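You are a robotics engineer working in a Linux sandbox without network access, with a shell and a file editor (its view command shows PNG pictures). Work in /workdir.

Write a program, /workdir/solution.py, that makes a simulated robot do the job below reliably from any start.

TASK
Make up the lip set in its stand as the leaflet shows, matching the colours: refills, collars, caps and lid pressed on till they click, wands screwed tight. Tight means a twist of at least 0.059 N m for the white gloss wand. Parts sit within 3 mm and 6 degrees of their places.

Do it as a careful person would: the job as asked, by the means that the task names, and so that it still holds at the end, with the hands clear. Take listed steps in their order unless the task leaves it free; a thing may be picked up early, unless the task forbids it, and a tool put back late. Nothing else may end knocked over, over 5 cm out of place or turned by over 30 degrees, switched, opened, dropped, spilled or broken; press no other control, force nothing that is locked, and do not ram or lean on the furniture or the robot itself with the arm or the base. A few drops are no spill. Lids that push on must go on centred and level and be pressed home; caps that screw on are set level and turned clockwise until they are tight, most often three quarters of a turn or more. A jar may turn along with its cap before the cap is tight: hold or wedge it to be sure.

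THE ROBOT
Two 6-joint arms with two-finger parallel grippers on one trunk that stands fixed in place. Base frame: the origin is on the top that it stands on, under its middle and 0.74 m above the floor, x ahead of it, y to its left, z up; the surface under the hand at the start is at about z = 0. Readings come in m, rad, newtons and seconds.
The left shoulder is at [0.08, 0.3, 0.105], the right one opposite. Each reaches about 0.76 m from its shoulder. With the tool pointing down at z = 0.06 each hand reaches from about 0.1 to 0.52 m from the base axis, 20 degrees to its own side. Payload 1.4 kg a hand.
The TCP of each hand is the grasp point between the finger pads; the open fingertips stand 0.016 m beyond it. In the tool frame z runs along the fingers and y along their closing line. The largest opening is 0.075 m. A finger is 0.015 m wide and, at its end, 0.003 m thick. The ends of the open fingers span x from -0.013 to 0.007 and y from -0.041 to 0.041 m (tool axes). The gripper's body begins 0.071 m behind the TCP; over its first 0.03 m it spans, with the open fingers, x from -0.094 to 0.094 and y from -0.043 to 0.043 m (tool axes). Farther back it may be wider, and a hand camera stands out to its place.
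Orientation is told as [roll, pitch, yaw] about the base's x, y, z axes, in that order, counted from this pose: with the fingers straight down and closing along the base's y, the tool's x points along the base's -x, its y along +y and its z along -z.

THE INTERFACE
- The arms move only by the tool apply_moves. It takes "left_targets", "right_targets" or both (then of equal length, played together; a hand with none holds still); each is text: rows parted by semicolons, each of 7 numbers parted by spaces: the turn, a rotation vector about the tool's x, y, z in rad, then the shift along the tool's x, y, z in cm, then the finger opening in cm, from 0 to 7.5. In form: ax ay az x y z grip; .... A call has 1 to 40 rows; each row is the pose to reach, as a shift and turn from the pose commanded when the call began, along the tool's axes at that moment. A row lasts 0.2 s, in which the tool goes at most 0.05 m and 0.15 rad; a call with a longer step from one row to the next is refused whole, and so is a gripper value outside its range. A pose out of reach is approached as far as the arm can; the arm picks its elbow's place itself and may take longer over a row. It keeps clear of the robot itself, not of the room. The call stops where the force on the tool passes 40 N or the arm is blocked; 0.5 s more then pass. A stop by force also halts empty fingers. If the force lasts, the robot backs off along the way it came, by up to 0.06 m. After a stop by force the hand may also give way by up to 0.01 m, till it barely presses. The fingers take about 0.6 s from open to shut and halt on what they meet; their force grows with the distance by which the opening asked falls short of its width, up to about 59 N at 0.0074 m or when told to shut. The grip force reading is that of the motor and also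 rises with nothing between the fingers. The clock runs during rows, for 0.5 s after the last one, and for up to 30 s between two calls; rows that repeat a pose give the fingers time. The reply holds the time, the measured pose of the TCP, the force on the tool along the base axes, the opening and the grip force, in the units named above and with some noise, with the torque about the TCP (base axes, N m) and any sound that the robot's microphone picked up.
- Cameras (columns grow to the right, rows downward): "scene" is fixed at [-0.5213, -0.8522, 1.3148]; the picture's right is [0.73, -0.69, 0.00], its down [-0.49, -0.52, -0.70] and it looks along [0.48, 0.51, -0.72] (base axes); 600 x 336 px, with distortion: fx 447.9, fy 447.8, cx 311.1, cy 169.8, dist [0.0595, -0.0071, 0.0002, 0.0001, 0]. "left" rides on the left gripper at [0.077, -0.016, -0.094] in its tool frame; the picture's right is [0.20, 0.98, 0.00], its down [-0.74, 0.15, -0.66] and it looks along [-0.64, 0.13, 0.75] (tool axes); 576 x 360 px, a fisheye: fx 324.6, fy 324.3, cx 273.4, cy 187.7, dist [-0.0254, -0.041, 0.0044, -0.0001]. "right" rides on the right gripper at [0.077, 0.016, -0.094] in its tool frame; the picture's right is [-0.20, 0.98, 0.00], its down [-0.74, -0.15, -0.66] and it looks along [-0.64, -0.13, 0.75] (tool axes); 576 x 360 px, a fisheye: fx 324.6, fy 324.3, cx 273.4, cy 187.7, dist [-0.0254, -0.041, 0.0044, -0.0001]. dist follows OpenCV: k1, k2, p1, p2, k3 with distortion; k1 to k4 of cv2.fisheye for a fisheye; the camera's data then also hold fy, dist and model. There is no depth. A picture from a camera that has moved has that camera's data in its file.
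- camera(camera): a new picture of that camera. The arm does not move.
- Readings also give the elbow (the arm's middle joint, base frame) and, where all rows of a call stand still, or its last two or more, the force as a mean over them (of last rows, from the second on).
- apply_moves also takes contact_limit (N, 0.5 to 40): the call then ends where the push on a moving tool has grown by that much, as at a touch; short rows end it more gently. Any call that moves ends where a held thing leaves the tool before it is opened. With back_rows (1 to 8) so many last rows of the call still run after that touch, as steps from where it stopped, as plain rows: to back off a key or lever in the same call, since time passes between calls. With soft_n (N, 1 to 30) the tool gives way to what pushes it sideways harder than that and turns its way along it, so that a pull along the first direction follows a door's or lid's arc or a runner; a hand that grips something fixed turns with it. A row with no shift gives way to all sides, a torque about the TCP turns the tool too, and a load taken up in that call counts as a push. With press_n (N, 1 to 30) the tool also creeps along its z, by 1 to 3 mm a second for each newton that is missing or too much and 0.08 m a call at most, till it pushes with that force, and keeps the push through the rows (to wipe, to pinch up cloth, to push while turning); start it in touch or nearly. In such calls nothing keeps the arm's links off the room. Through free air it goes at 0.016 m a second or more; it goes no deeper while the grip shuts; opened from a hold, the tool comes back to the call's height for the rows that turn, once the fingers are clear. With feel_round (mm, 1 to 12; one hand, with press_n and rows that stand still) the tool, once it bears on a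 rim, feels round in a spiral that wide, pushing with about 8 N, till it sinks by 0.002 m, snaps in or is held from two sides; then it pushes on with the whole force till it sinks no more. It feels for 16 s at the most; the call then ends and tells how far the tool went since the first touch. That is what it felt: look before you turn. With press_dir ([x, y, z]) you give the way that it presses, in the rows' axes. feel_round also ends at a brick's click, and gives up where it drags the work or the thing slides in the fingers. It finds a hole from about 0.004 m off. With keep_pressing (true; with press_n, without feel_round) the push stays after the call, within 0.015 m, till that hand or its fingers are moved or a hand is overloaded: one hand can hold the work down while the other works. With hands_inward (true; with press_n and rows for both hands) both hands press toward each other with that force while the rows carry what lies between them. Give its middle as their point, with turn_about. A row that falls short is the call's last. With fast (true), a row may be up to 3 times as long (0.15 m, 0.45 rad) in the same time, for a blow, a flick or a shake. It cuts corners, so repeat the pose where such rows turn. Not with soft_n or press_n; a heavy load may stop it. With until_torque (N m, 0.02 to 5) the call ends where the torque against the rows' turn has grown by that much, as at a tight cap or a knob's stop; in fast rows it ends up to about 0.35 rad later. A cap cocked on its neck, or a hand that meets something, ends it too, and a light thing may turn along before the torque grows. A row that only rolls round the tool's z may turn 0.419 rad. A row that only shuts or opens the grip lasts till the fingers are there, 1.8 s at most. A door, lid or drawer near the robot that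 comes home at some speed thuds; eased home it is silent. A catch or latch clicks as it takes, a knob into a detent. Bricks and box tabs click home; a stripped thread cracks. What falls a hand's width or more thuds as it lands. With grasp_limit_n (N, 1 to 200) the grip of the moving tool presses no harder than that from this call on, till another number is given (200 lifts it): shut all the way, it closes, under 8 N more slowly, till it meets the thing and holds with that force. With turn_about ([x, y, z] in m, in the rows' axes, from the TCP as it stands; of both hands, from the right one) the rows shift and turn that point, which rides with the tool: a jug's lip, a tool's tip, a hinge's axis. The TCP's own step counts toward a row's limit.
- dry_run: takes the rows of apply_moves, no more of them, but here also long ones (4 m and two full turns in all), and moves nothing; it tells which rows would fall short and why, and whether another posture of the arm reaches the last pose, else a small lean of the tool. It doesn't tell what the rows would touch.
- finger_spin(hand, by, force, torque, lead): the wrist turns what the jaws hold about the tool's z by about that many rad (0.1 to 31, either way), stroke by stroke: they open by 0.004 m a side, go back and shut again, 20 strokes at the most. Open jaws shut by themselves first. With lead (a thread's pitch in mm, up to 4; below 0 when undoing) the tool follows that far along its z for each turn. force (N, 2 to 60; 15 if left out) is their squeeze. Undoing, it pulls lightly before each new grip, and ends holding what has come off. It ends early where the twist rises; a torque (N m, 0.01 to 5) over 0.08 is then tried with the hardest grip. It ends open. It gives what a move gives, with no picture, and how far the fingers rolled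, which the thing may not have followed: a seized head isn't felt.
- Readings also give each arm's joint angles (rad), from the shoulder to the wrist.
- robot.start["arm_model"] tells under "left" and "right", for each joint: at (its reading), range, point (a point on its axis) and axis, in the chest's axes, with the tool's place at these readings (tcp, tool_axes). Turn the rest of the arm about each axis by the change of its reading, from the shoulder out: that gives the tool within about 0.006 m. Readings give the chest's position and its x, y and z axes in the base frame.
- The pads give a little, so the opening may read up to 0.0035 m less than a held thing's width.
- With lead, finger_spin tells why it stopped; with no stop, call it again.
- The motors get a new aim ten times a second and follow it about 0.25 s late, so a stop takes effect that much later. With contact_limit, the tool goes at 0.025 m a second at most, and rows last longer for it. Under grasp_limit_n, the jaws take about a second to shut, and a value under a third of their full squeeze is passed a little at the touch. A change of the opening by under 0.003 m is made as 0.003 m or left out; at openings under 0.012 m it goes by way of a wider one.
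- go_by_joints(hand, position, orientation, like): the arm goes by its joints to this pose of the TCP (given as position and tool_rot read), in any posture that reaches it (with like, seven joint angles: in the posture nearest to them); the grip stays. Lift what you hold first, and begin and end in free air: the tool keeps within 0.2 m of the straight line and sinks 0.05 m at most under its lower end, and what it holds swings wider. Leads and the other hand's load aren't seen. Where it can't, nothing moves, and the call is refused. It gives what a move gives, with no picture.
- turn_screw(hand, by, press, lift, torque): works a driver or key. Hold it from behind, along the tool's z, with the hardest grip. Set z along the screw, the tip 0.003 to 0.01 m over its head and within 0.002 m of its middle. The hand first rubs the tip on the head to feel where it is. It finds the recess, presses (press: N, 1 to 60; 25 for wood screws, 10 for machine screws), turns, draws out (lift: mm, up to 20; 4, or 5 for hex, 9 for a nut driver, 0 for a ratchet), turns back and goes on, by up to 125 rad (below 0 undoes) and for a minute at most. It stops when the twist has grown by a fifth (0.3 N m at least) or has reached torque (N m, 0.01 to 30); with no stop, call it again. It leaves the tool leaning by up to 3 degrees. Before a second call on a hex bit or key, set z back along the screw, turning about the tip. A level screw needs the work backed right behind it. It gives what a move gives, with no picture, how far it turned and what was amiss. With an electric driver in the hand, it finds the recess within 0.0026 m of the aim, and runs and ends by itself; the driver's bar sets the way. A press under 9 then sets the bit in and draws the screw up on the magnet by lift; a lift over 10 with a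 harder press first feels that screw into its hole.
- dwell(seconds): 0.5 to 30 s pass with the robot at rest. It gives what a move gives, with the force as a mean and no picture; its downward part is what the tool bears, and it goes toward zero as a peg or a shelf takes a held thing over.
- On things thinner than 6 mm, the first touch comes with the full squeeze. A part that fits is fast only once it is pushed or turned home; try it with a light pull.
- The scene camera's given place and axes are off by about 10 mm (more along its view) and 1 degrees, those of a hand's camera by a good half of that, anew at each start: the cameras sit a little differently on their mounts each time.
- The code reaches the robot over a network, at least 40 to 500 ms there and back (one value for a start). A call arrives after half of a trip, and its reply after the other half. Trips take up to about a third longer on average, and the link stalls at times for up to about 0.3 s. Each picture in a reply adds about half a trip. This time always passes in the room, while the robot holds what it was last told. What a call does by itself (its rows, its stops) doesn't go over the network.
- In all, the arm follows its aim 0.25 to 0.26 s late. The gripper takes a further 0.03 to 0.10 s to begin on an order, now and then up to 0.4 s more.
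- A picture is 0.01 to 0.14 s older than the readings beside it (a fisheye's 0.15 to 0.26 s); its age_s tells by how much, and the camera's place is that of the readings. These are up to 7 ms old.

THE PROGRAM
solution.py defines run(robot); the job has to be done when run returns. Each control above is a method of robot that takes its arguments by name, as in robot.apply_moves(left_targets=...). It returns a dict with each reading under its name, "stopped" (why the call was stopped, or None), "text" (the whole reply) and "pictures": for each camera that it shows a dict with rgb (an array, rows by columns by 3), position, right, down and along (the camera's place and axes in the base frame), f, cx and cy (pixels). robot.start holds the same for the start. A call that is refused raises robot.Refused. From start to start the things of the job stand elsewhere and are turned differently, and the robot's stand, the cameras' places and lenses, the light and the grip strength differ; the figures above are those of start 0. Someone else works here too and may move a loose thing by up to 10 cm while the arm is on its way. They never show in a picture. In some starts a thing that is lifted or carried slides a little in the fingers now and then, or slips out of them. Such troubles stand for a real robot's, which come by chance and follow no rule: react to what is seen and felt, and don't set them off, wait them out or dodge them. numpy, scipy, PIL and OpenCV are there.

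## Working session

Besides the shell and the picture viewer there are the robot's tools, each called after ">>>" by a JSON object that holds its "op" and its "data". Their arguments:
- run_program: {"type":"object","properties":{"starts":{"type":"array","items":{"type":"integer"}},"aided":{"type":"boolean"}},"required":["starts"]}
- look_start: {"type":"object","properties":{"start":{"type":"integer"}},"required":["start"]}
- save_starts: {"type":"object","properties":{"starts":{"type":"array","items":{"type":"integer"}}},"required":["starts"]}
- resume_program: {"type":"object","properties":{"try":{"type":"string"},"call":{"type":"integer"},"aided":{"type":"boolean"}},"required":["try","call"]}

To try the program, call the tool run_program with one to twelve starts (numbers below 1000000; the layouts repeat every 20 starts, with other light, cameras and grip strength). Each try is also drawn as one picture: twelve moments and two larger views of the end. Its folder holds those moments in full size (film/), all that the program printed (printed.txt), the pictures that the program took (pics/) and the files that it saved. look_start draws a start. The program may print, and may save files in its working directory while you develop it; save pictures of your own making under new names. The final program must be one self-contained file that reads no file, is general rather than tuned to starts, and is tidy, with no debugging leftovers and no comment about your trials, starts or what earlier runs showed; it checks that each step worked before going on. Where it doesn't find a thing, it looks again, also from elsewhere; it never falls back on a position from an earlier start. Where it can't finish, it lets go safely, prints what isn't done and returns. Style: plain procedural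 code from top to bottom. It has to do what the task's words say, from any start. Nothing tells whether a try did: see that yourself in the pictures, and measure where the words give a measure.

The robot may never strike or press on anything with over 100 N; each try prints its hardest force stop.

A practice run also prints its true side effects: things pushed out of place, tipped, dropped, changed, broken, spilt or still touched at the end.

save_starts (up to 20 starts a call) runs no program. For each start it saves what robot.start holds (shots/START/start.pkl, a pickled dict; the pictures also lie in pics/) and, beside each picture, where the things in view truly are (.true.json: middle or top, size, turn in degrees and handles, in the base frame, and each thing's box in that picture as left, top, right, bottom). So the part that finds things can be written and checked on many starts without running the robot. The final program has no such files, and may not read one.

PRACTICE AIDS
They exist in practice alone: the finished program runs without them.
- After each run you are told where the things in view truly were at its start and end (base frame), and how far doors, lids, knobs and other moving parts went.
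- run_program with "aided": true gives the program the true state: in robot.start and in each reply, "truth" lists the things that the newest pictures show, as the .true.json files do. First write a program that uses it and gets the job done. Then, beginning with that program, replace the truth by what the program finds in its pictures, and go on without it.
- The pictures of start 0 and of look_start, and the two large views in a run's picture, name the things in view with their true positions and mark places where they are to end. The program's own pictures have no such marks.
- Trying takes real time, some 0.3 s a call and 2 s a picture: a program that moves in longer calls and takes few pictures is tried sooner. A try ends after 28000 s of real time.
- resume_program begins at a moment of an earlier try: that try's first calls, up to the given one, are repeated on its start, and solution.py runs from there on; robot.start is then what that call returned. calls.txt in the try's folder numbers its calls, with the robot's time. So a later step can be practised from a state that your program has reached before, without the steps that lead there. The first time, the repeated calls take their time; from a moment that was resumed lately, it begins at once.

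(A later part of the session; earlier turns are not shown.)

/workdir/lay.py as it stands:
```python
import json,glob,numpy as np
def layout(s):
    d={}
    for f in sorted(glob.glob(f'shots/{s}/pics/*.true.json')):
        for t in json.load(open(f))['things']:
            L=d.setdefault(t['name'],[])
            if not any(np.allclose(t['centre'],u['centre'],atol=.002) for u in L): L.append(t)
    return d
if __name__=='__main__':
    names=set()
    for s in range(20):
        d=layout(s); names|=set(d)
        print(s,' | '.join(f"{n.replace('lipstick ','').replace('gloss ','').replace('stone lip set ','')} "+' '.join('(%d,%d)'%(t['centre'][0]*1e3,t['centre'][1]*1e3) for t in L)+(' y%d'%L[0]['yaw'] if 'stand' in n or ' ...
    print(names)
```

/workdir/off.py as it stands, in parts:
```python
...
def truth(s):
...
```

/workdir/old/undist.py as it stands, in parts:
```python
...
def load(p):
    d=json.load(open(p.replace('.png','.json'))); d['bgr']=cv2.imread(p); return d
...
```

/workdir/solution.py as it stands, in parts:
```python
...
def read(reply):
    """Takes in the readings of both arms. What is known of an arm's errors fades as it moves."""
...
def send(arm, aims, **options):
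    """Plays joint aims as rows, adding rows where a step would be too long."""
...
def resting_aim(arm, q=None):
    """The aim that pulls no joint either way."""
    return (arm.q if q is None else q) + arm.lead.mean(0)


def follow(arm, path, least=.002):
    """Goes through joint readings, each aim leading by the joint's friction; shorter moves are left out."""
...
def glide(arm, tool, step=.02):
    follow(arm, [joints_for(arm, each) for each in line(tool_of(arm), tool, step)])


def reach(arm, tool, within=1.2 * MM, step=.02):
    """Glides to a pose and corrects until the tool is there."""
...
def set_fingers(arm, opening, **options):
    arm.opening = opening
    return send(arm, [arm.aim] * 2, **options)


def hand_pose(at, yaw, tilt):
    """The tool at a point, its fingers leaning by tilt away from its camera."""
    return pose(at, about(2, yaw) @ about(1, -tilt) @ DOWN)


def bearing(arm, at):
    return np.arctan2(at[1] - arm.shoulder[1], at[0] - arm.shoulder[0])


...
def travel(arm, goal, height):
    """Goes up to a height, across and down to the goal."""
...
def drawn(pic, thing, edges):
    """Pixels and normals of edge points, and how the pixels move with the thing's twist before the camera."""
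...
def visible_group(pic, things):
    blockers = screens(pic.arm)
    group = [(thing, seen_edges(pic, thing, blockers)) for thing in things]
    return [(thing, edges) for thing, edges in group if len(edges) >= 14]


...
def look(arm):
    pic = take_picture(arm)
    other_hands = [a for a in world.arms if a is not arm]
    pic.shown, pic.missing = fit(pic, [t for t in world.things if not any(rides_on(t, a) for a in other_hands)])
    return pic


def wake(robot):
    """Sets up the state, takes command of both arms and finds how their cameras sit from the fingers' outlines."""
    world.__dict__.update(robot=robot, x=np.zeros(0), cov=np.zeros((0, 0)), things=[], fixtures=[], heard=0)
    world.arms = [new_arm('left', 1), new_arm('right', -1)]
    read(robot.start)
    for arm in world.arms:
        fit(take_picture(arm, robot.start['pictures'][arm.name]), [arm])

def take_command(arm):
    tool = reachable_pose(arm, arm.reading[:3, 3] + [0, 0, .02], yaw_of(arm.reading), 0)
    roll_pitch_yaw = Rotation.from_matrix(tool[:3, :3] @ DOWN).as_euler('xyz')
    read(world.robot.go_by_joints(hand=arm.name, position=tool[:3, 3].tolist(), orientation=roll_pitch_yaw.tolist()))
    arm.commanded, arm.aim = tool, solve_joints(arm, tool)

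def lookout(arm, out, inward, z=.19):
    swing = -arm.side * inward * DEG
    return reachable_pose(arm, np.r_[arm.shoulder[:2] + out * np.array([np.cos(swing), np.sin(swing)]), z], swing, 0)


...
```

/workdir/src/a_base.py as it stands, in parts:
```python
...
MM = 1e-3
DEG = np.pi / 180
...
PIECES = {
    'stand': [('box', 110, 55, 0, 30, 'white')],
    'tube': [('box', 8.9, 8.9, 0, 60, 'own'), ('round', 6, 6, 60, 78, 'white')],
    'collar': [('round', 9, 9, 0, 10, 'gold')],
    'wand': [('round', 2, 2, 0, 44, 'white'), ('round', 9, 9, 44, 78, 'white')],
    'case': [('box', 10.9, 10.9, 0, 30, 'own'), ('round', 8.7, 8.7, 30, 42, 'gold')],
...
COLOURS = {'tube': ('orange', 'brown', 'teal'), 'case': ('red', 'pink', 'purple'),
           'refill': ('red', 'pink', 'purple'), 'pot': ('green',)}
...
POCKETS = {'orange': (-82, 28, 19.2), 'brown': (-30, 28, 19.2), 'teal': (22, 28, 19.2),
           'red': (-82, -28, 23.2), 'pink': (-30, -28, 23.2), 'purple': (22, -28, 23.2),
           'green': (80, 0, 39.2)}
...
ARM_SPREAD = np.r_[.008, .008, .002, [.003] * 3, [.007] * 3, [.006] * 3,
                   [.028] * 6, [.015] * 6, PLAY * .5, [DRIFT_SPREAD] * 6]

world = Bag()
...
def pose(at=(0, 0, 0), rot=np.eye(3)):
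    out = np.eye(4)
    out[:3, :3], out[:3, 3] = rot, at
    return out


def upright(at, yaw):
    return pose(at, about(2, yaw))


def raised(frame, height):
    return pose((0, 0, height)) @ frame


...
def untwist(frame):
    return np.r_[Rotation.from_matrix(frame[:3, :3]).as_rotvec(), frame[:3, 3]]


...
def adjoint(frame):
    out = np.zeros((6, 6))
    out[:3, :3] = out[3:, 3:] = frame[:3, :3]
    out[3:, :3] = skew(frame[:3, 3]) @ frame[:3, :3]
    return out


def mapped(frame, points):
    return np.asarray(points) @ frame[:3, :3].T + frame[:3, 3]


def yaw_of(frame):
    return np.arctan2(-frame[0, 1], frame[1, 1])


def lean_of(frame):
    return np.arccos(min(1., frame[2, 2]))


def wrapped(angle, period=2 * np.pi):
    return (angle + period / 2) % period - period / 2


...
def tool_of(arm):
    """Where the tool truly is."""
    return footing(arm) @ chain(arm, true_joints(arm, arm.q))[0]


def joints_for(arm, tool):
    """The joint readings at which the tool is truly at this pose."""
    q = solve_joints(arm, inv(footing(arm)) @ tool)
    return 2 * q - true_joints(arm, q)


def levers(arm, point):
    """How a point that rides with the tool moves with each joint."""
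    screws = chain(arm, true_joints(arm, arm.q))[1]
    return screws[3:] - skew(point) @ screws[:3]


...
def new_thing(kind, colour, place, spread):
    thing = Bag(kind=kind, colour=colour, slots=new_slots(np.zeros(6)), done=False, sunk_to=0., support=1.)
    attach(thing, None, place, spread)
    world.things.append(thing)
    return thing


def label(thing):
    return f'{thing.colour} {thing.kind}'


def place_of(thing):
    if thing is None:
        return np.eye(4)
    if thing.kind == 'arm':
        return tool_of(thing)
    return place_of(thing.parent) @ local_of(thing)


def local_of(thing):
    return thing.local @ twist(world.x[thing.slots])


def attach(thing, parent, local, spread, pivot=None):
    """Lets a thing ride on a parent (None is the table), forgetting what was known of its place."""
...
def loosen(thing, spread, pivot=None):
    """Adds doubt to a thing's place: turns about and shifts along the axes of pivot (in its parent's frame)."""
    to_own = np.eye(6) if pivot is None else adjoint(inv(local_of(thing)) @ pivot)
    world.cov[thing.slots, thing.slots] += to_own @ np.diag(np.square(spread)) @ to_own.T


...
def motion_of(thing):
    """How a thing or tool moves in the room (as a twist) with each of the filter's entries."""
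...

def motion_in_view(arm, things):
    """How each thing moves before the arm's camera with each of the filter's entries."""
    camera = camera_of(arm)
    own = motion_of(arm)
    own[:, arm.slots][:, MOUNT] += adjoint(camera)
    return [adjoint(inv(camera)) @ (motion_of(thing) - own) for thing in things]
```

View /workdir/v/a.png

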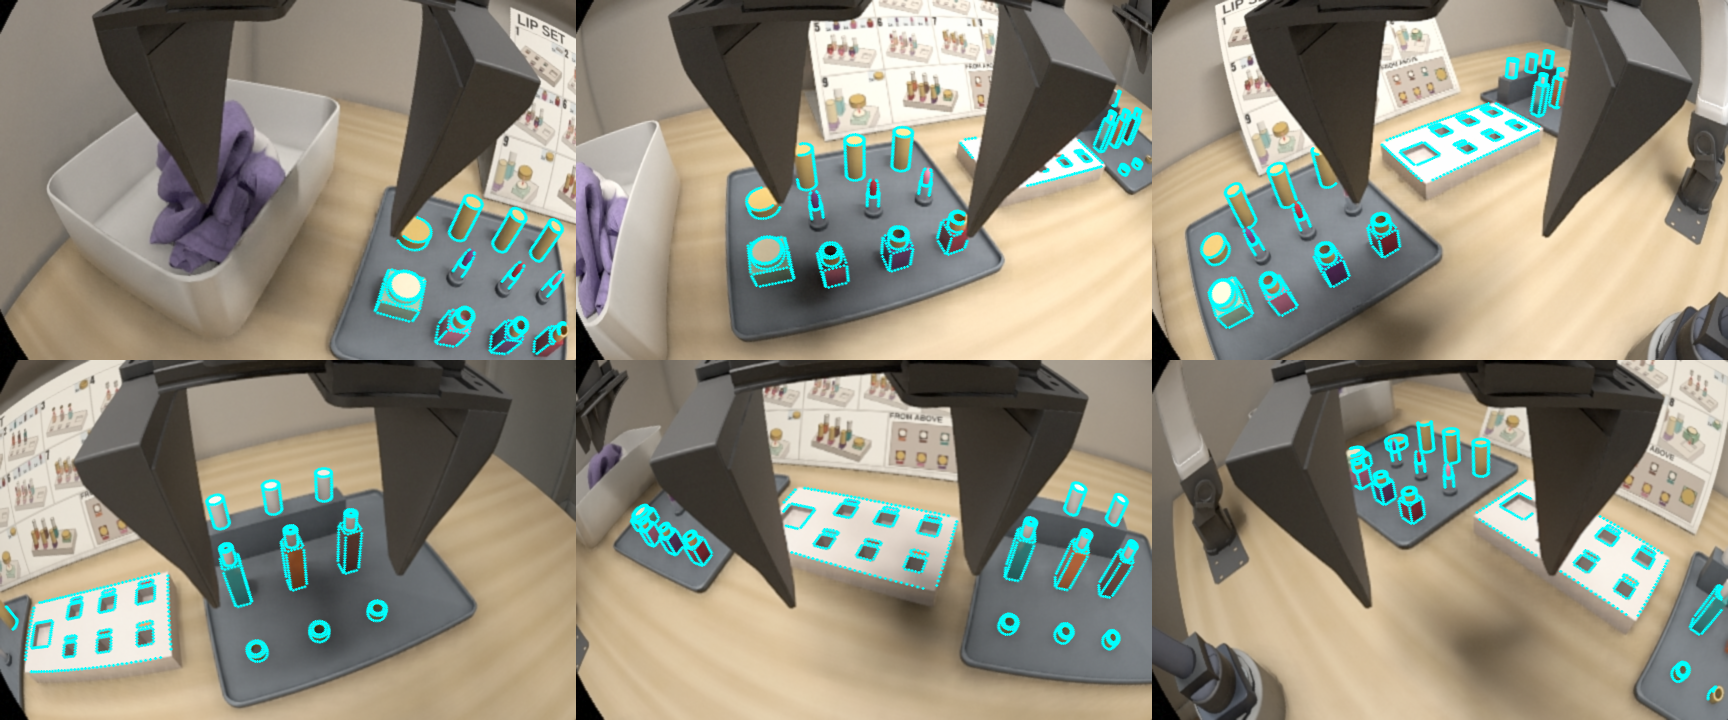

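```bash
cd /workdir && python - <<'E'
import re
s=open('src/a_base.py').read()
s=s.replace("[.028] * 6, [.015] * 6,","[.015] * 3, [.04] * 3, [.012] * 6,")
s=s.replace('''def motion_in_view(arm, things):''','''def motion_on(thing, other):
    """How a thing moves against another (as a twist in its own frame) with each of the filter's entries."""
    return adjoint(inv(place_of(thing))) @ (motion_of(thing) - motion_of(other))


def hand_over(thing, parent):
    """Lets a thing ride on another parent, keeping what is known of its place."""
    change = np.eye(len(world.x))
    change[thing.slots] = motion_on(thing, parent)
    thing.parent, thing.local = parent, inv(place_of(parent)) @ place_of(thing)
    world.x[thing.slots] = 0
    world.cov = change @ world.cov @ change.T


def learn(slopes, shortfall, spread):
    """Takes in that some measures, with these slopes by the filter's entries, are greater by shortfall than thought."""
    gain = world.cov @ slopes.T @ inv(slopes @ world.cov @ slopes.T + np.diag(np.square(spread)))
    world.x = world.x + gain @ shortfall
    world.cov = world.cov - gain @ slopes @ world.cov


def motion_in_view(arm, things):''')
open('src/a_base.py','w').write(s)
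E
cat > src/e_work.py <<'E'


# ---------------------------------------------------------------- picking up and putting in

# Where a part is gripped (mm): the fingertips' height over its foot, and its width there.
GRIPS = {'tube': (42, 17.8), 'collar': (2.5, 18), 'wand': (58, 18), 'case': (20, 21.8), 'refill': (19, 12.4),
         'cap': (32, 22.9), 'pot': (13, 37.8), 'lid': (3.5, 38.2)}
SQUARE = ('tube', 'case', 'pot')
CRUISE = .19


def grip_of(kind, tilt):
    """The tool's pose in the frame of a part that it grips at this tilt."""
    tool = hand_pose((0, 0, GRIPS[kind][0] * MM), 0, tilt)
    pad = np.array([-.003, 0, .011])
    return raised(tool @ pose(-pad), .007 * np.sin(tilt) + .005 * np.cos(tilt))


def square_to(frame, yaw, kind):
    """An upright frame at the same place, turned to the yaw or, for a square part, as near to it as its faces allow."""
    return upright(frame[:3, 3], yaw + wrapped(yaw_of(frame) - yaw, np.pi / 2) * (kind in SQUARE))


def pick(arm, thing, yaw, tilt):
    def grasp(height):
        return raised(square_to(place_of(thing), yaw, thing.kind) @ grip_of(thing.kind, tilt), height)

    width = GRIPS[thing.kind][1] * MM
    above = (PIECES[thing.kind][-1][4] - GRIPS[thing.kind][0] + 8) * MM
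    arm.opening = width + .018
    travel(arm, grasp(above), CRUISE)
    for height in (above, .006, 0):
        reach(arm, grasp(height), 3 * MM if height else 1.2 * MM, .012)
        pic = look(arm)
        note('pick', label(thing), 'h', height * 1e3, 'miss', untwist(inv(tool_of(arm)) @ grasp(height)) * 1e3, 'sup', thing.support); show(pic)
    reach(arm, grasp(0))
    set_fingers(arm, 0, grasp_limit_n=25)
    note('closed gap', arm.gap * 1e3, 'force', world.reply[f'{arm.name}_grip_force'], world.reply['stopped'])
    take(arm, thing, yaw)
    glide(arm, raised(tool_of(arm), .03 if thing.kind != 'wand' else .05), .008)
    before = local_of(thing)
    show(look(arm))
    note('in hand', untwist(inv(before) @ local_of(thing)) * 1e3, 'sup', thing.support, 'gap', arm.gap * 1e3)


def take(arm, thing, yaw):
    """Notes that the fingers have shut on a thing, which centres it between them."""
    hand_over(thing, arm)
    turn = wrapped(yaw_of(tool_of(arm)) - yaw_of(place_of(thing)))
    local = local_of(thing) @ upright((0, 0, 0), turn)
    pad = np.array([-.003, 0, .011])
    across = local[:3, :3].T @ (0, 1, 0)
    held = mapped(inv(local), pad)
    local = local @ pose(held) @ pose((0, 0, 0), Rotation.align_vectors([across], [(0, 1, 0)])[0].as_matrix()) @ pose(-held)
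    local[1, 3] = 0
    square = thing.kind in SQUARE
    attach(thing, arm, local, [.008, .025, .008, .001, .0003, .0012], pose(pad))
    arm.held, thing.sunk_to = thing, 0.


def nudge(arm, change):
    """Turns some joints by a little, each with a run-up from below, which lands more surely."""
    goal = arm.q + change
    follow(arm, [goal - .014 * (change != 0)] * 2 + [goal])


def landing(arm, thing, mouth):
    """Where the thing's foot will meet the plane of the mouth as the shoulder lowers it, and how the joints move that."""
    foot = place_of(thing)[:3, 3]
    lever = levers(arm, foot)
    slide = np.eye(3)[:2] - np.outer(lever[:2, 1] / lever[2, 1], (0, 0, 1))
    return slide @ (foot - mouth[:3, 3]), slide @ lever


def aim_at(arm, thing, mouth, within):
    """Steers the wrist until the thing will land in the mouth."""
    for tries in range(10):
        miss, lever = landing(arm, thing, mouth)
        turn = wrapped(yaw_of(mouth) - yaw_of(place_of(thing)), np.pi / 2) * (thing.kind in SQUARE)
        if norm(miss) < within and abs(turn) < .015:
            break
        change = np.zeros(6)
        change[5] = turn * (abs(turn) > .012)
        change[3:5] = np.linalg.solve(lever[:, 3:5], -miss - lever @ change)
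        change[3:5] *= abs(change[3:5]) * norm(lever[:, 3:5], axis=0) > .6 * within
        nudge(arm, change)
    note('  aimed', tries, landing(arm, thing, mouth)[0] * 1e3)
    return tries == 0


def lower(arm, thing, depth):
    """Lowers the thing by the shoulder alone; returns how far it went."""
    foot = place_of(thing)[:3, 3]
    goal = arm.q + np.eye(6)[1] * depth / -levers(arm, foot)[2, 1]
    aims = np.tile(resting_aim(arm), (int(abs(depth) / .0015) + 3, 1))
    aims[:, 1] = np.linspace(arm.q[1], goal[1], len(aims)) + arm.lead[int(depth > 0), 1]
    send(arm, list(aims) + [aims[-1]] * 2)
    arm.side_of_play[1] = np.sign(depth)
    return foot[2] - place_of(thing)[2, 3]


def holding_pose(arm, thing, place):
    return place @ inv(local_of(thing))


def enter(arm, thing, holder, mouth_on_holder, yaw):
    def mouth():
        return square_to(place_of(holder) @ mouth_on_holder, yaw, thing.kind)

    def height():
        return place_of(thing)[2, 3] - mouth()[2, 3]

    def hover(clear):
        lever = levers(arm, mouth()[:3, 3])[:, 1]
        return holding_pose(arm, thing, pose(lever * clear / lever[2]) @ mouth())

    travel(arm, holding_pose(arm, thing, raised(mouth(), .025)), CRUISE)
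    show(look(arm))
    for attempt in range(5):
        reach(arm, hover(.005), 2 * MM, .008)
        for _ in range(4):
            pic = look(arm)
            rel = adjoint(pose(rot=place_of(thing)[:3, :3])) @ motion_on(thing, holder)
            note(' hover', height() * 1e3, 'land', landing(arm, thing, mouth())[0] * 1e3, 'sd', np.sqrt(np.diag(rel @ world.cov @ rel.T)) * 1e3, 'lean', lean_of(place_of(thing)) * 1e3, 'sup', thing.support, holder.support)
            if aim_at(arm, thing, mouth(), .3 * MM):
                break
        show(pic)
        lower(arm, thing, height() + .005)
        h = height()
        show(look(arm))
        note('lowered', h * 1e3, '->', height() * 1e3, 'off', (place_of(thing)[:2, 3] - mouth()[:2, 3]) * 1e3, 'F', world.reply[f'{arm.name}_ft_force'])
        if height() < -.002:
            note('ENTERED', label(thing), attempt)
            return True
        lower(arm, thing, -.005)
    note('NOT ENTERED', label(thing))
    return False
E
cat > src/dev.py <<'E'


# ---- development harness
import pickle, time, sys, traceback
np.set_printoptions(precision=2, suppress=True, linewidth=200)
CALLS = []
LOGF = []
def note(*a):
    s = ' '.join(('%.2f' % x) if isinstance(x, float) else str(x) for x in a)
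    LOGF.append('[%d %.0fs] ' % (len(CALLS) + getattr(world, 'call0', 0), getattr(world, 'reply', {}).get('time_s', 0)) + s)
    if getattr(world, 'echo', False): print(LOGF[-1])
class Recorder:
    def __init__(s, robot, keep=False): s.robot, s.start, s.Refused, s.keep = robot, robot.start, robot.Refused, keep
    def __getattr__(s, name):
        def call(**k):
            r = getattr(s.robot, name)(**k)
            q = dict(r)
            if not s.keep and q.get('pictures'): q['pictures'] = {n: {a: b for a, b in p.items() if a != 'rgb'} for n, p in q['pictures'].items()}
            CALLS.append((name, k, q)); return r
        return call
def dump():
    pickle.dump((world.robot.start, CALLS), open('calls.pkl', 'wb')); open('log.txt', 'w').write('\n'.join(LOGF) + '\n')
def overlay(pic,things=None,s=2,box=None):
    box=box or (0,0,576,360); x0,y0,x1,y1=box
    im=cv2.resize((255*(pic.rgb[y0:y1,x0:x1,::-1]/255.)**.75).astype(np.uint8),None,fx=s,fy=s,interpolation=cv2.INTER_CUBIC)
    for t,e in visible_group(pic,things or world.things):
        uv=drawn(pic,t,e)[0]; col=(255,255,0) if t.kind=='arm' or t.support>=.35 else (0,0,255)
        for u,v in uv: cv2.circle(im,(int((u-x0+.5)*s*8),int((v-y0+.5)*s*8)),7,col,-1,cv2.LINE_AA,3)
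    return np.ascontiguousarray(im[::-1,::-1])
def show(pic):
    cv2.imwrite('o%04d.jpg' % (len(CALLS) + getattr(world, 'call0', 0)), overlay(pic, s=3), [cv2.IMWRITE_JPEG_QUALITY, 88])
def checkpoint():
    n = len(CALLS) + getattr(world, 'call0', 0)
    d = {k: v for k, v in world.__dict__.items() if k not in ('robot', 'reply')}
    pickle.dump(d, open('state%04d.pkl' % n, 'wb')); note('checkpoint', n)
def restore(robot, path, keep=True):
    world.__dict__.update(pickle.load(open(path, 'rb'))); world.robot = Recorder(robot, keep)
    world.call0 = int(path[-8:-4]); read(robot.start)
def seed_truth(robot):
    c = [t for p in [robot.start['truth']] for t in (p['things'] if isinstance(p, dict) else p) if 'stand' in t['name']][0]['centre']
    s = min(LAYOUTS, key=lambda s: norm(np.array(LAYOUTS[s][0][2][:2]) - c[:2]))
    for k, col, (x, y, z, yaw) in LAYOUTS[s]:
        t = new_thing(k, col, upright((x, y, z), yaw), [0, 0, .02, .001, .001, .0003]); t.sunk_to = {'wand': .043, 'refill': .008}.get(k, 0)
    return s
def find(kind, colour=None):
    return [t for t in world.things if t.kind == kind and colour in (None, t.colour)]
E
python - <<'E'
exec(open('/workdir/off.py').read())
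L={s:[(k,c,[round(float(v),4) for v in (*T[:3,3],yaw_of(T))]) for k,c,T in truth(s)] for s in range(20)}
open('/workdir/src/layouts.py','w').write('LAYOUTS = '+repr(L)+'\n')
for s in range(20): print(s,L[s][0][2],end='; ')
E
sed -i "s/^SRC=.*/SRC=sorted(glob.glob('src\/[a-z]_*.py'))+['src\/dev.py']/" off.py
cat > mk.sh <<'E'
#!/bin/bash
cat src/[a-z]_*.py src/dev.py src/layouts.py $1 > solution.py && python -m pyflakes solution.py 2>/dev/null | grep -i undefined; python -c "import ast;ast.parse(open('solution.py').read())"
E
chmod +x mk.sh
cat > e7.py <<'E'
def sink(arm, thing, depth, step=.003):
    """go down in steps and log"""
    base = place_of(thing)
    for d in np.arange(step, depth + 1e-6, step):
        q = joints_for(arm, holding_pose(arm, thing, raised(base, -d)))
        way = np.sign(joints_for(arm, holding_pose(arm, thing, raised(base, -d - .003))) - q)
        r = send(arm, [q + np.where(way > 0, arm.lead[1], arm.lead[0])] * 2)
        z = place_of(thing)[2, 3]
        note('   sink', d * 1e3, 'z', z * 1e3, 'lag', (z - base[2, 3] + d) * 1e3, 'F', r[f'{arm.name}_ft_force'], r['stopped'], world.heard)
        if z - base[2, 3] + d > .007 or r['stopped']: break
def run(robot):
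    try:
        wake(Recorder(robot,True)); seed_truth(robot)
        left, right = world.arms; stand = find('stand')[0]
        for arm in world.arms: take_command(arm); travel(arm,lookout(arm,.22,-10),.19)
        arm = right
        for out,inward in [(.19,-10),(.19,30),(.21,55)]:
            travel(arm,lookout(arm,out,inward),.19); show(look(arm))
        checkpoint()
        for colour in COLOURS['tube']:
            tube = find('tube', colour)[0]; mouth = pose((*np.array(POCKETS[colour][:2]) * MM, .03))
            goal = place_of(stand) @ mouth
            r = max(norm(goal[:2, 3] - arm.shoulder[:2]), norm(place_of(tube)[:2, 3] - arm.shoulder[:2]))
            tilt = np.interp(r, [.33, .41, .53], [8, 14, 32]) * DEG
            note('====', colour, 'r', r, 'tilt', tilt / DEG)
            pick(arm, tube, bearing(arm, place_of(tube)[:3, 3]), tilt)
            ok = enter(arm, tube, stand, mouth, yaw_of(square_to(goal, bearing(arm, goal[:3, 3]), 'tube')))
            if not ok: break
            sink(arm, tube, .04)
            send(arm, [resting_aim(arm)] * 2); show(look(arm))
            note('seated', untwist(inv(place_of(stand) @ mouth) @ place_of(tube))[3:] * 1e3)
            set_fingers(arm, .034); hand_over(tube, stand); arm.held = None; loosen(tube, [.02, .02, .02, .0005, .0005, .002]); tube.sunk_to = .03 - place_of(tube)[2, 3]
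            glide(arm, raised(tool_of(arm), .05), .01); show(look(arm))
            note('left', untwist(inv(place_of(stand) @ mouth) @ place_of(tube))[3:] * 1e3, tube.support)
        checkpoint()
    except Exception: traceback.print_exc(); note(traceback.format_exc())
    finally: dump()
E
./mk.sh e7.py; pip list 2>/dev/null | grep -i -E "flake|lint|numba|torch|sklearn|scikit"
```

```text
0 [0.313, -0.052, 0.0, -0.5236]; 1 [0.387, -0.11, 0.0, 1.501]; 2 [0.358, -0.017, 0.0, -0.1571]; 3 [0.309, 0.024, 0.0, -0.1745]; 4 [0.329, -0.142, 0.0, -1.6406]; 5 [0.35, -0.134, 0.0, 2.8449]; 6 [0.374, -0.141, 0.0, -0.0524]; 7 [0.371, -0.156, 0.0, 2.7576]; 8 [0.29, -0.14, 0.0, 3.1067]; 9 [0.355, -0.102, 0.0, 0.1222]; 10 [0.247, 0.023, 0.0, -3.0194]; 11 [0.291, 0.02, 0.0, 3.1067]; 12 [0.337, -0.039, 0.0, 2.5831]; 13 [0.23, 0.034, 0.0, 2.81]; 14 [0.265, -0.178, 0.0, 0.192]; 15 [0.436, -0.042, 0.0, -1.7802]; 16 [0.316, 0.056, 0.0, -1.4137]; 17 [0.344, -0.054, 0.0, 0.7854]; 18 [0.313, -0.007, 0.0, 1.3265]; 19 [0.289, -0.05, 0.0, -0.9774]; 
```

>>> {"op": "run_program", "data": {"starts": [0,2,3,1], "aided": true}}

```text
start 0: the program ran to its end; ended at 466 s after 272 calls; force stops 0; side effects: none; picture: runs/011_start0/film.png
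truly, at the start (base frame, m): stone lip set stand middle [0.313, -0.052, 0.015], turned -30.0 degrees; red lipstick case middle [0.275, 0.141, 0.026], turned 92.0 degrees; pink lipstick case middle [0.271, 0.265, 0.026], turned 92.0 degrees; purple lipstick case middle [0.273, 0.203, 0.026], turned 92.0 degrees; orange gloss tube middle [0.334, -0.303, 0.044], turned 95.0 degrees; brown gloss tube middle [0.339, -0.365, 0.044], turned 95.0 degrees; teal gloss tube middle [0.328, -0.241, 0.044], turned 95.0 degrees; green balm pot middle [0.294, 0.322, 0.02], turned 92.0 degrees; red lipstick refill middle [0.343, 0.205, 0.029], turned 92.0 degrees; gold lipstick cap middle [0.411, 0.269, 0.032], turned 92.0 degrees; pink lipstick refill middle [0.345, 0.143, 0.029], turned 92.0 degrees; gold lipstick cap middle [0.413, 0.207, 0.032], turned 92.0 degrees; purple lipstick refill middle [0.341, 0.267, 0.029], turned 92.0 degrees; gold lipstick cap middle [0.415, 0.145, 0.032], turned 92.0 degrees; gold gloss collar middle [0.259, -0.247, 0.01], turned 95.0 degrees; white gloss wand middle [0.4, -0.235, 0.05], turned 95.0 degrees
truly, at the end (base frame, m): stone lip set stand middle [0.313, -0.052, 0.015], turned -30.0 degrees; red lipstick case middle [0.275, 0.141, 0.026], turned 92.0 degrees; pink lipstick case middle [0.271, 0.265, 0.026], turned 92.0 degrees; purple lipstick case middle [0.273, 0.203, 0.026], turned 92.0 degrees; orange gloss tube middle [0.256, 0.013, 0.045], turned 150.0 degrees; brown gloss tube middle [0.301, -0.012, 0.045], turned 150.0 degrees; teal gloss tube middle [0.346, -0.039, 0.045], turned 150.0 degrees; green balm pot middle [0.294, 0.322, 0.02], turned 92.0 degrees; red lipstick refill middle [0.343, 0.205, 0.029], turned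 92.0 degrees; gold lipstick cap middle [0.411, 0.269, 0.032], turned 92.0 degrees; pink lipstick refill middle [0.345, 0.143, 0.029], turned 92.0 degrees; gold lipstick cap middle [0.413, 0.207, 0.032], turned 92.0 degrees; purple lipstick refill middle [0.341, 0.267, 0.029], turned 92.0 degrees; gold lipstick cap middle [0.415, 0.145, 0.032], turned 92.0 degrees; gold gloss collar middle [0.259, -0.247, 0.01], turned 95.0 degrees; white gloss wand middle [0.4, -0.235, 0.05], turned 95.0 degrees

start 2: the program ran to its end; ended at 201 s after 128 calls; force stops 0; side effects: ls tube orange is still touched; picture: runs/011_start2/film.png
truly, at the start (base frame, m): stone lip set stand middle [0.358, -0.017, 0.015], turned -9.0 degrees; red lipstick case middle [0.316, 0.196, 0.026], turned 92.0 degrees; pink lipstick case middle [0.312, 0.32, 0.026], turned 92.0 degrees; purple lipstick case middle [0.314, 0.258, 0.026], turned 92.0 degrees; orange gloss tube middle [0.394, -0.246, 0.044], turned 87.0 degrees; brown gloss tube middle [0.391, -0.307, 0.044], turned 87.0 degrees; teal gloss tube middle [0.397, -0.184, 0.044], turned 87.0 degrees; green balm pot middle [0.335, 0.377, 0.02], turned 92.0 degrees; red lipstick refill middle [0.384, 0.26, 0.029], turned 92.0 degrees; gold lipstick cap middle [0.452, 0.324, 0.032], turned 92.0 degrees; pink lipstick refill middle [0.386, 0.198, 0.029], turned 92.0 degrees; gold lipstick cap middle [0.454, 0.262, 0.032], turned 92.0 degrees; purple lipstick refill middle [0.382, 0.322, 0.029], turned 92.0 degrees; gold lipstick cap middle [0.456, 0.2, 0.032], turned 92.0 degrees; gold gloss collar middle [0.327, -0.18, 0.01], turned 87.0 degrees; white gloss wand middle [0.469, -0.187, 0.05], turned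 87.0 degrees
truly, at the end (base frame, m): stone lip set stand middle [0.358, -0.017, 0.015], turned -9.0 degrees; red lipstick case middle [0.316, 0.196, 0.026], turned 92.0 degrees; pink lipstick case middle [0.312, 0.32, 0.026], turned 92.0 degrees; purple lipstick case middle [0.314, 0.258, 0.026], turned 92.0 degrees; orange gloss tube middle [0.282, 0.024, 0.071], turned 171.0 degrees; green balm pot middle [0.335, 0.377, 0.02], turned 92.0 degrees; red lipstick refill middle [0.384, 0.26, 0.029], turned 92.0 degrees; gold lipstick cap middle [0.452, 0.324, 0.032], turned 92.0 degrees; pink lipstick refill middle [0.386, 0.198, 0.029], turned 92.0 degrees; gold lipstick cap middle [0.454, 0.262, 0.032], turned 92.0 degrees; purple lipstick refill middle [0.382, 0.322, 0.029], turned 92.0 degrees; gold lipstick cap middle [0.456, 0.2, 0.032], turned 92.0 degrees; gold gloss collar middle [0.327, -0.18, 0.01], turned 87.0 degrees; white gloss wand middle [0.466, -0.249, 0.05], turned 87.0 degrees; gold balm lid middle [0.425, 0.38, 0.012], turned 92.0 degrees; dark lipstick tray middle [0.383, 0.291, 0.007], turned -88.0 degrees

start 3: the program ran to its end; ended at 206 s after 137 calls; force stops 0; side effects: ls tube brown is still touched; picture: runs/011_start3/film.png
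truly, at the start (base frame, m): stone lip set stand middle [0.309, 0.024, 0.015], turned -10.0 degrees; red lipstick case middle [0.264, 0.196, 0.026], turned 93.0 degrees; pink lipstick case middle [0.258, 0.32, 0.026], turned 93.0 degrees; purple lipstick case middle [0.261, 0.258, 0.026], turned 93.0 degrees; orange gloss tube middle [0.338, -0.267, 0.044], turned 83.0 degrees; brown gloss tube middle [0.33, -0.329, 0.044], turned 83.0 degrees; teal gloss tube middle [0.346, -0.206, 0.044], turned 83.0 degrees; green balm pot middle [0.281, 0.378, 0.02], turned 93.0 degrees; red lipstick refill middle [0.331, 0.261, 0.029], turned 93.0 degrees; gold lipstick cap middle [0.398, 0.326, 0.032], turned 93.0 degrees; pink lipstick refill middle [0.334, 0.199, 0.029], turned 93.0 degrees; gold lipstick cap middle [0.401, 0.264, 0.032], turned 93.0 degrees; purple lipstick refill middle [0.328, 0.323, 0.029], turned 93.0 degrees; gold lipstick cap middle [0.404, 0.202, 0.032], turned 93.0 degrees; gold gloss collar middle [0.277, -0.197, 0.01], turned 83.0 degrees; white gloss wand middle [0.417, -0.215, 0.05], turned 83.0 degrees
truly, at the end (base frame, m): stone lip set stand middle [0.309, 0.024, 0.015], turned -10.0 degrees; red lipstick case middle [0.264, 0.196, 0.026], turned 93.0 degrees; pink lipstick case middle [0.258, 0.32, 0.026], turned 93.0 degrees; purple lipstick case middle [0.261, 0.258, 0.026], turned 93.0 degrees; orange gloss tube middle [0.233, 0.066, 0.045], turned 171.0 degrees; brown gloss tube middle [0.284, 0.057, 0.072], turned 171.0 degrees; teal gloss tube middle [0.346, -0.206, 0.044], turned 83.0 degrees; green balm pot middle [0.281, 0.378, 0.02], turned 93.0 degrees; red lipstick refill middle [0.331, 0.261, 0.029], turned 93.0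 degrees; gold lipstick cap middle [0.398, 0.326, 0.032], turned 93.0 degrees; pink lipstick refill middle [0.334, 0.199, 0.029], turned 93.0 degrees; gold lipstick cap middle [0.401, 0.264, 0.032], turned 93.0 degrees; purple lipstick refill middle [0.328, 0.323, 0.029], turned 93.0 degrees; gold lipstick cap middle [0.404, 0.202, 0.032], turned 93.0 degrees; gold gloss collar middle [0.277, -0.197, 0.01], turned 83.0 degrees; white gloss wand middle [0.417, -0.215, 0.05], turned 83.0 degrees

start 1: the program ran to its end; ended at 269 s after 189 calls; force stops 0; side effects: none; picture: runs/011_start1/film.png
truly, at the start (base frame, m): stone lip set stand middle [0.387, -0.11, 0.015], turned 86.0 degrees; red lipstick case middle [0.308, 0.082, 0.026], turned 90.0 degrees; pink lipstick case middle [0.308, 0.206, 0.026], turned 90.0 degrees; purple lipstick case middle [0.308, 0.144, 0.026], turned 90.0 degrees; orange gloss tube middle [0.385, -0.359, 0.044], turned 88.0 degrees; brown gloss tube middle [0.383, -0.421, 0.044], turned 88.0 degrees; teal gloss tube middle [0.386, -0.297, 0.044], turned 88.0 degrees; green balm pot middle [0.333, 0.263, 0.02], turned 90.0 degrees; red lipstick refill middle [0.378, 0.144, 0.029], turned 90.0 degrees; gold lipstick cap middle [0.448, 0.206, 0.032], turned 90.0 degrees; pink lipstick refill middle [0.378, 0.082, 0.029], turned 90.0 degrees; gold lipstick cap middle [0.448, 0.144, 0.032], turned 90.0 degrees; purple lipstick refill middle [0.378, 0.206, 0.029], turned 90.0 degrees; gold lipstick cap middle [0.448, 0.082, 0.032], turned 90.0 degrees; gold gloss collar middle [0.316, -0.295, 0.01], turned 88.0 degrees; white gloss wand middle [0.458, -0.299, 0.05], turned 88.0 degrees
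truly, at the end (base frame, m): stone lip set stand middle [0.387, -0.11, 0.015], turned 86.0 degrees; red lipstick case middle [0.308, 0.082, 0.026], turned 90.0 degrees; pink lipstick case middle [0.308, 0.206, 0.026], turned 90.0 degrees; purple lipstick case middle [0.308, 0.144, 0.026], turned 90.0 degrees; orange gloss tube middle [0.354, -0.19, 0.045], turned 87.0 degrees; brown gloss tube middle [0.357, -0.138, 0.045], turned 87.0 degrees; teal gloss tube middle [0.36, -0.086, 0.045], turned 86.0 degrees; green balm pot middle [0.333, 0.263, 0.02], turned 90.0 degrees; red lipstick refill middle [0.378, 0.144, 0.029], turned 90.0 degrees; gold lipstick cap middle [0.448, 0.206, 0.032], turned 90.0 degrees; pink lipstick refill middle [0.378, 0.082, 0.029], turned 90.0 degrees; gold lipstick cap middle [0.448, 0.144, 0.032], turned 90.0 degrees; purple lipstick refill middle [0.378, 0.206, 0.029], turned 90.0 degrees; gold lipstick cap middle [0.448, 0.082, 0.032], turned 90.0 degrees; gold gloss collar middle [0.316, -0.295, 0.01], turned 88.0 degrees; white gloss wand middle [0.458, -0.299, 0.05], turned 88.0 degrees
```

```bash
cd /workdir && grep -v sink runs/011_start3/log.txt | cut -c1-170; grep sink runs/011_start3/log.txt | head -12
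```

```text
[10 16s] checkpoint 10
[10 16s] ==== orange r 0.41 tilt 13.69
[12 22s] pick orange tube h 44.00 miss [10.46 -8.    8.62 -2.33  0.38  1.53] sup 0.7352941
[14 24s] pick orange tube h 6.00 miss [ 3.33 -4.11  2.5  -1.01  0.48 -0.35] sup 0.49912935
[16 26s] pick orange tube h 0.00 miss [-0.01 -4.04  7.69 -0.23 -0.71 -1.1 ] sup 0.5222043
[21 33s] closed gap 17.40 force 25.30 None
[23 35s] in hand [ -4.12 -10.11 -16.04  -0.19  -0.42  -0.46] sup 0.6113345 gap 17.40
[28 47s]  hover 4.78 land [-1.45 -0.97] sd [4.32 1.91 5.4  0.11 0.19 0.23] lean 3.11 sup 0.2788942 0.97258496
[33 56s]   aimed 5 [0.25 0.02]
[34 56s]  hover 4.82 land [0.25 0.07] sd [3.84 1.71 5.15 0.11 0.17 0.21] lean 3.06 sup 0.396423 0.9730549
[34 56s]   aimed 0 [0.25 0.07]
[36 59s] lowered -4.71 -> -4.33 off [-0.04 -0.51] F [-1.8, -3.8, 0.4]
[36 59s] ENTERED orange tube 0
[47 70s] seated [  0.21  -0.02 -22.29]
[50 73s] left [  0.35  -0.34 -24.8 ] 0.57486624
[50 73s] ==== brown r 0.42 tilt 15.66
[53 83s] pick brown tube h 44.00 miss [ 5.62  4.35 -3.51  0.97 -0.33  0.95] sup 0.7111111
[55 85s] pick brown tube h 6.00 miss [-2.15 -2.89 -3.65 -0.34  0.19 -0.7 ] sup 0.5745314
[57 86s] pick brown tube h 0.00 miss [-1.83 -0.35 -0.9   0.17  0.27 -0.09] sup 0.5436016
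[58 88s] closed gap 17.40 force 25.30 None
[60 90s] in hand [ 6.4   2.78 -6.06 -0.61  0.01  0.92] sup 0.48440996 gap 17.40
[65 102s]  hover 4.41 land [-0.47  1.03] sd [3.32 1.72 5.66 0.1  0.15 0.16] lean 1.05 sup 0.4622775 0.95389247
[68 108s]   aimed 3 [ 0.22 -0.06]
[69 108s]  hover 4.44 land [-0.28 -0.4 ] sd [2.97 1.54 5.37 0.09 0.13 0.15] lean 5.89 sup 0.4258426 0.95903295
[72 114s]   aimed 3 [-0.04 -0.14]
[73 114s]  hover 4.60 land [ 0.99 -1.1 ] sd [2.67 1.44 5.14 0.09 0.12 0.13] lean 11.21 sup 0.38255593 0.97300464
[77 121s]   aimed 4 [-0.02  0.05]
[78 121s]  hover 4.76 land [-0.    0.07] sd [2.47 1.35 4.96 0.09 0.12 0.12] lean 5.27 sup 0.44329247 0.97204036
[78 121s]   aimed 0 [-0.    0.07]
[80 124s] lowered -0.23 -> -0.17 off [ 0.04 -0.07] F [-1.1, -2.3, 1.2]
[86 132s]  hover 2.66 land [-0.68  0.94] sd [2.22 1.23 4.64 0.08 0.11 0.11] lean 5.44 sup 0.50991625 0.97268987
[90 139s]   aimed 4 [ 0.13 -0.  ]
[91 139s]  hover 2.91 land [ 0.4  -0.11] sd [2.09 1.15 4.39 0.08 0.1  0.1 ] lean 9.30 sup 0.45235103 0.9824941
[92 141s]   aimed 1 [-0.19  0.04]
[93 141s]  hover 3.11 land [-0.03  0.12] sd [1.98 1.09 4.25 0.08 0.1  0.1 ] lean 7.40 sup 0.4554232 0.9710403
[93 141s]   aimed 0 [-0.03  0.12]
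[95 144s] lowered -1.25 -> -1.18 off [-0.03  0.13] F [-2.0, -2.8, 0.6]
[97 147s]  hover 2.91 land [0.09 0.46] sd [1.84 1.05 4.04 0.07 0.1  0.09] lean 6.29 sup 0.45986226 0.96747875
[101 154s]   aimed 4 [-0.2  -0.11]
[102 154s]  hover 3.12 land [-0.76 -0.02] sd [1.77 1.01 3.92 0.07 0.09 0.09] lean 7.59 sup 0.4826277 0.9833815
[103 156s]   aimed 1 [0.19 0.04]
[104 156s]  hover 3.32 land [0.29 0.08] sd [1.68 0.95 3.77 0.07 0.09 0.09] lean 7.41 sup 0.49248296 0.9760648
[104 156s]   aimed 0 [0.29 0.08]
[106 159s] lowered -1.17 -> -1.25 off [0.3  0.15] F [-1.5, -1.1, 1.9]
[109 163s]  hover 5.68 land [ 0.01 -0.49] sd [1.61 0.95 3.62 0.07 0.09 0.09] lean 0.31 sup 0.49691296 0.9719308
[115 174s]   aimed 6 [0.07 0.28]
[116 174s]  hover 6.21 land [0.02 0.31] sd [1.56 0.92 3.53 0.07 0.09 0.08] lean 4.29 sup 0.48040265 0.9806865
[118 178s]   aimed 2 [0.   0.15]
[119 178s]  hover 6.28 land [0.5  0.03] sd [1.5  0.88 3.44 0.07 0.09 0.08] lean 5.24 sup 0.51842 0.97929126
[123 185s]   aimed 4 [0.01 0.14]
[124 185s]  hover 6.57 land [-0.14  0.  ] sd [1.47 0.89 3.39 0.07 0.09 0.08] lean 3.82 sup 0.46523663 0.97796786
[124 185s]   aimed 0 [-0.14  0.  ]
[126 188s] lowered -1.62 -> -1.19 off [-0.11  0.23] F [-2.4, -4.1, 1.0]
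[128 191s]  hover 4.23 land [0.01 0.35] sd [1.41 0.87 3.29 0.06 0.08 0.08] lean 1.98 sup 0.45886332 0.96177185
[133 200s]   aimed 5 [ 0.1  -0.06]
[134 200s]  hover 4.53 land [ 0.08 -0.15] sd [1.37 0.85 3.21 0.06 0.08 0.08] lean 1.84 sup 0.52738136 0.97811687
[134 200s]   aimed 0 [ 0.08 -0.15]
[136 203s] lowered -1.38 -> -1.38 off [0.16 0.33] F [-2.7, -4.3, -0.1]
[137 206s] NOT ENTERED brown tube
[137 206s] checkpoint 137
[37 60s]    sink 3.00 z 25.35 lag 2.00 F [1.4, -0.8, 2.7] None 0
[38 61s]    sink 6.00 z 23.64 lag 3.29 F [0.3, -0.2, 3.8] None 0
[39 62s]    sink 9.00 z 19.14 lag 1.79 F [1.1, -0.5, 2.8] None 0
[40 63s]    sink 12.00 z 17.24 lag 2.89 F [0.7, 0.4, 2.7] None 0
[41 64s]    sink 15.00 z 14.64 lag 3.29 F [1.2, 0.5, 2.4] None 0
[42 65s]    sink 18.00 z 11.93 lag 3.58 F [-0.2, -0.2, 3.0] None 0
[43 66s]    sink 21.00 z 8.43 lag 3.08 F [1.3, -0.5, 2.7] None 0
[44 67s]    sink 24.00 z 8.23 lag 5.88 F [0.4, 1.5, 6.4] None 0
[45 68s]    sink 27.00 z 8.03 lag 8.68 F [1.4, 2.7, 8.9] None 0
```

```bash
cd /workdir && cat > crop.py <<'E'
import sys,cv2,numpy as np,glob
# crop.py run x0 y0 x1 y1 cols n1 n2 ... (coordinates in the flipped 576x360 picture)
run=sys.argv[1]; x0,y0,x1,y1,cols=map(int,sys.argv[2:7]); ims=[]
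for n in sys.argv[7:]:
    r=run
    if ':' in n: r,n=n.split(':'); r=run.rsplit('start',1)[0]+'start'+r
    im=cv2.imread(f'runs/{r}/o{int(n):04d}.jpg')[y0*3:y1*3,x0*3:x1*3].copy(); cv2.putText(im,r[4:]+' '+n,(5,22),0,.7,(0,255,255),2); ims.append(im)
while len(ims)%cols: ims.append(np.zeros_like(ims[0]))
im=np.vstack([np.hstack(ims[i:i+cols]) for i in range(0,len(ims),cols)])
k=min(1,1700/im.shape[1]); cv2.imwrite('v/a.png',cv2.resize(im,None,fx=k,fy=k,interpolation=cv2.INTER_AREA))
E
ls runs/011_start3/o*.jpg | xargs -n1 basename | tr '\n' ' '; python crop.py 011_start3 200 60 400 330 3 57 78 80
```

```text
o0006.jpg o0008.jpg o0010.jpg o0012.jpg o0014.jpg o0016.jpg o0023.jpg o0025.jpg o0034.jpg o0036.jpg o0047.jpg o0050.jpg o0053.jpg o0055.jpg o0057.jpg o0060.jpg o0062.jpg o0078.jpg o0080.jpg o0093.jpg o0095.jpg o0104.jpg o0106.jpg o0124.jpg o0126.jpg o0134.jpg o0136.jpg 
```

View /workdir/v/a.png

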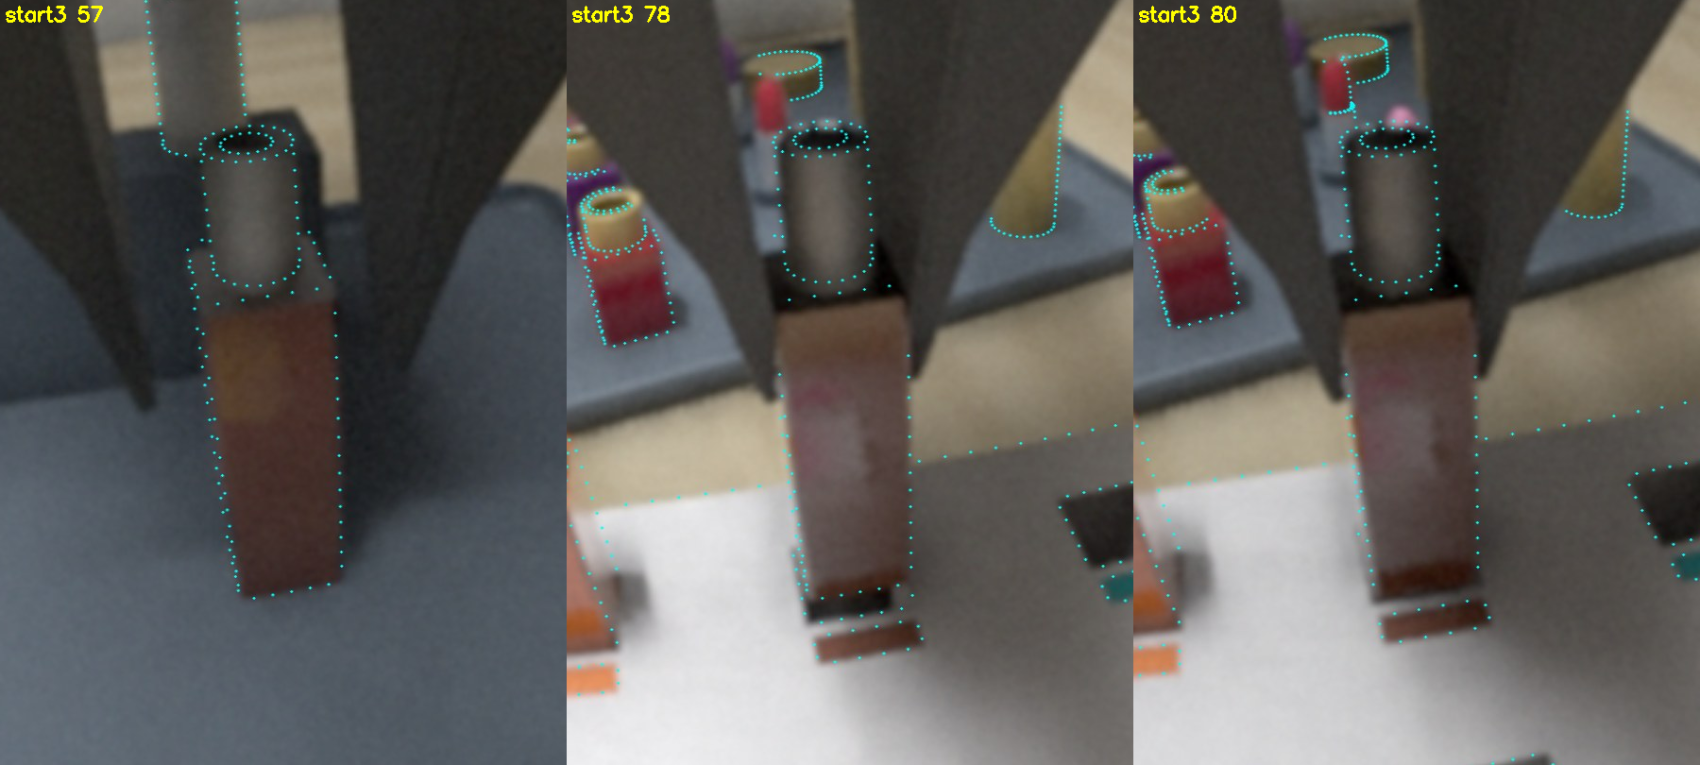

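```bash
cd /workdir && sed -n '134,140p' runs/011_start3/calls.txt | cut -c1-150; cat > e8.py <<'E'
def run(robot):
    try:
        restore(robot, '/workdir/runs/011_start3/state0137.pkl')
        left, arm = world.arms; stand = find('stand')[0]; tube = arm.held
        mouth_on = pose((*np.array(POCKETS['brown'][:2]) * MM, .03))
        yaw = yaw_of(place_of(tube))
        mouth = lambda: square_to(place_of(stand) @ mouth_on, yaw, 'tube')
        for dx, dy in [(0, 0), (1.5, 0), (0, 1.5), (-1.5, 0), (0, -1.5), (2, 2)]:
            reach(arm, holding_pose(arm, tube, mouth() @ pose((dx * MM, dy * MM, .002))), 1 * MM, .008)
            note('start', untwist(inv(mouth()) @ place_of(tube)) * 1e3)
            down = arm.reading[:3, :3].T @ (0, 0, -1)
            t0 = world.reply['time_s']; cmd = arm.commanded
            r = read(world.robot.apply_moves(right_targets=';'.join(['0 0 0 0 0 0 0'] * 2), press_n=8, feel_round=4, press_dir=down.tolist()))
            note('felt', r['time_s'] - t0, untwist(inv(mouth()) @ place_of(tube)) * 1e3, r['stopped'], '|', [l for l in r['text'].split('\n') if not l.startswith(('left', 'right', 'chest', 'time'))], r['right_ft_force'])
            show(look(arm))
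            note('seen', untwist(inv(mouth()) @ place_of(tube)) * 1e3)
            arm.commanded, arm.aim = arm.reading, arm.q.copy()
            goal = holding_pose(arm, tube, raised(mouth(), .012))
            glide(arm, goal, .008)
            note('up miss', untwist(inv(tool_of(arm)) @ goal) * 1e3)
            take_command(arm); look(arm)
    except Exception: traceback.print_exc(); note(traceback.format_exc())
    finally: dump()
E
./mk.sh e8.py
```

```text
134 200.3 s camera
135 203.3 s apply_moves
136 203.3 s camera
137 205.7 s apply_moves
```

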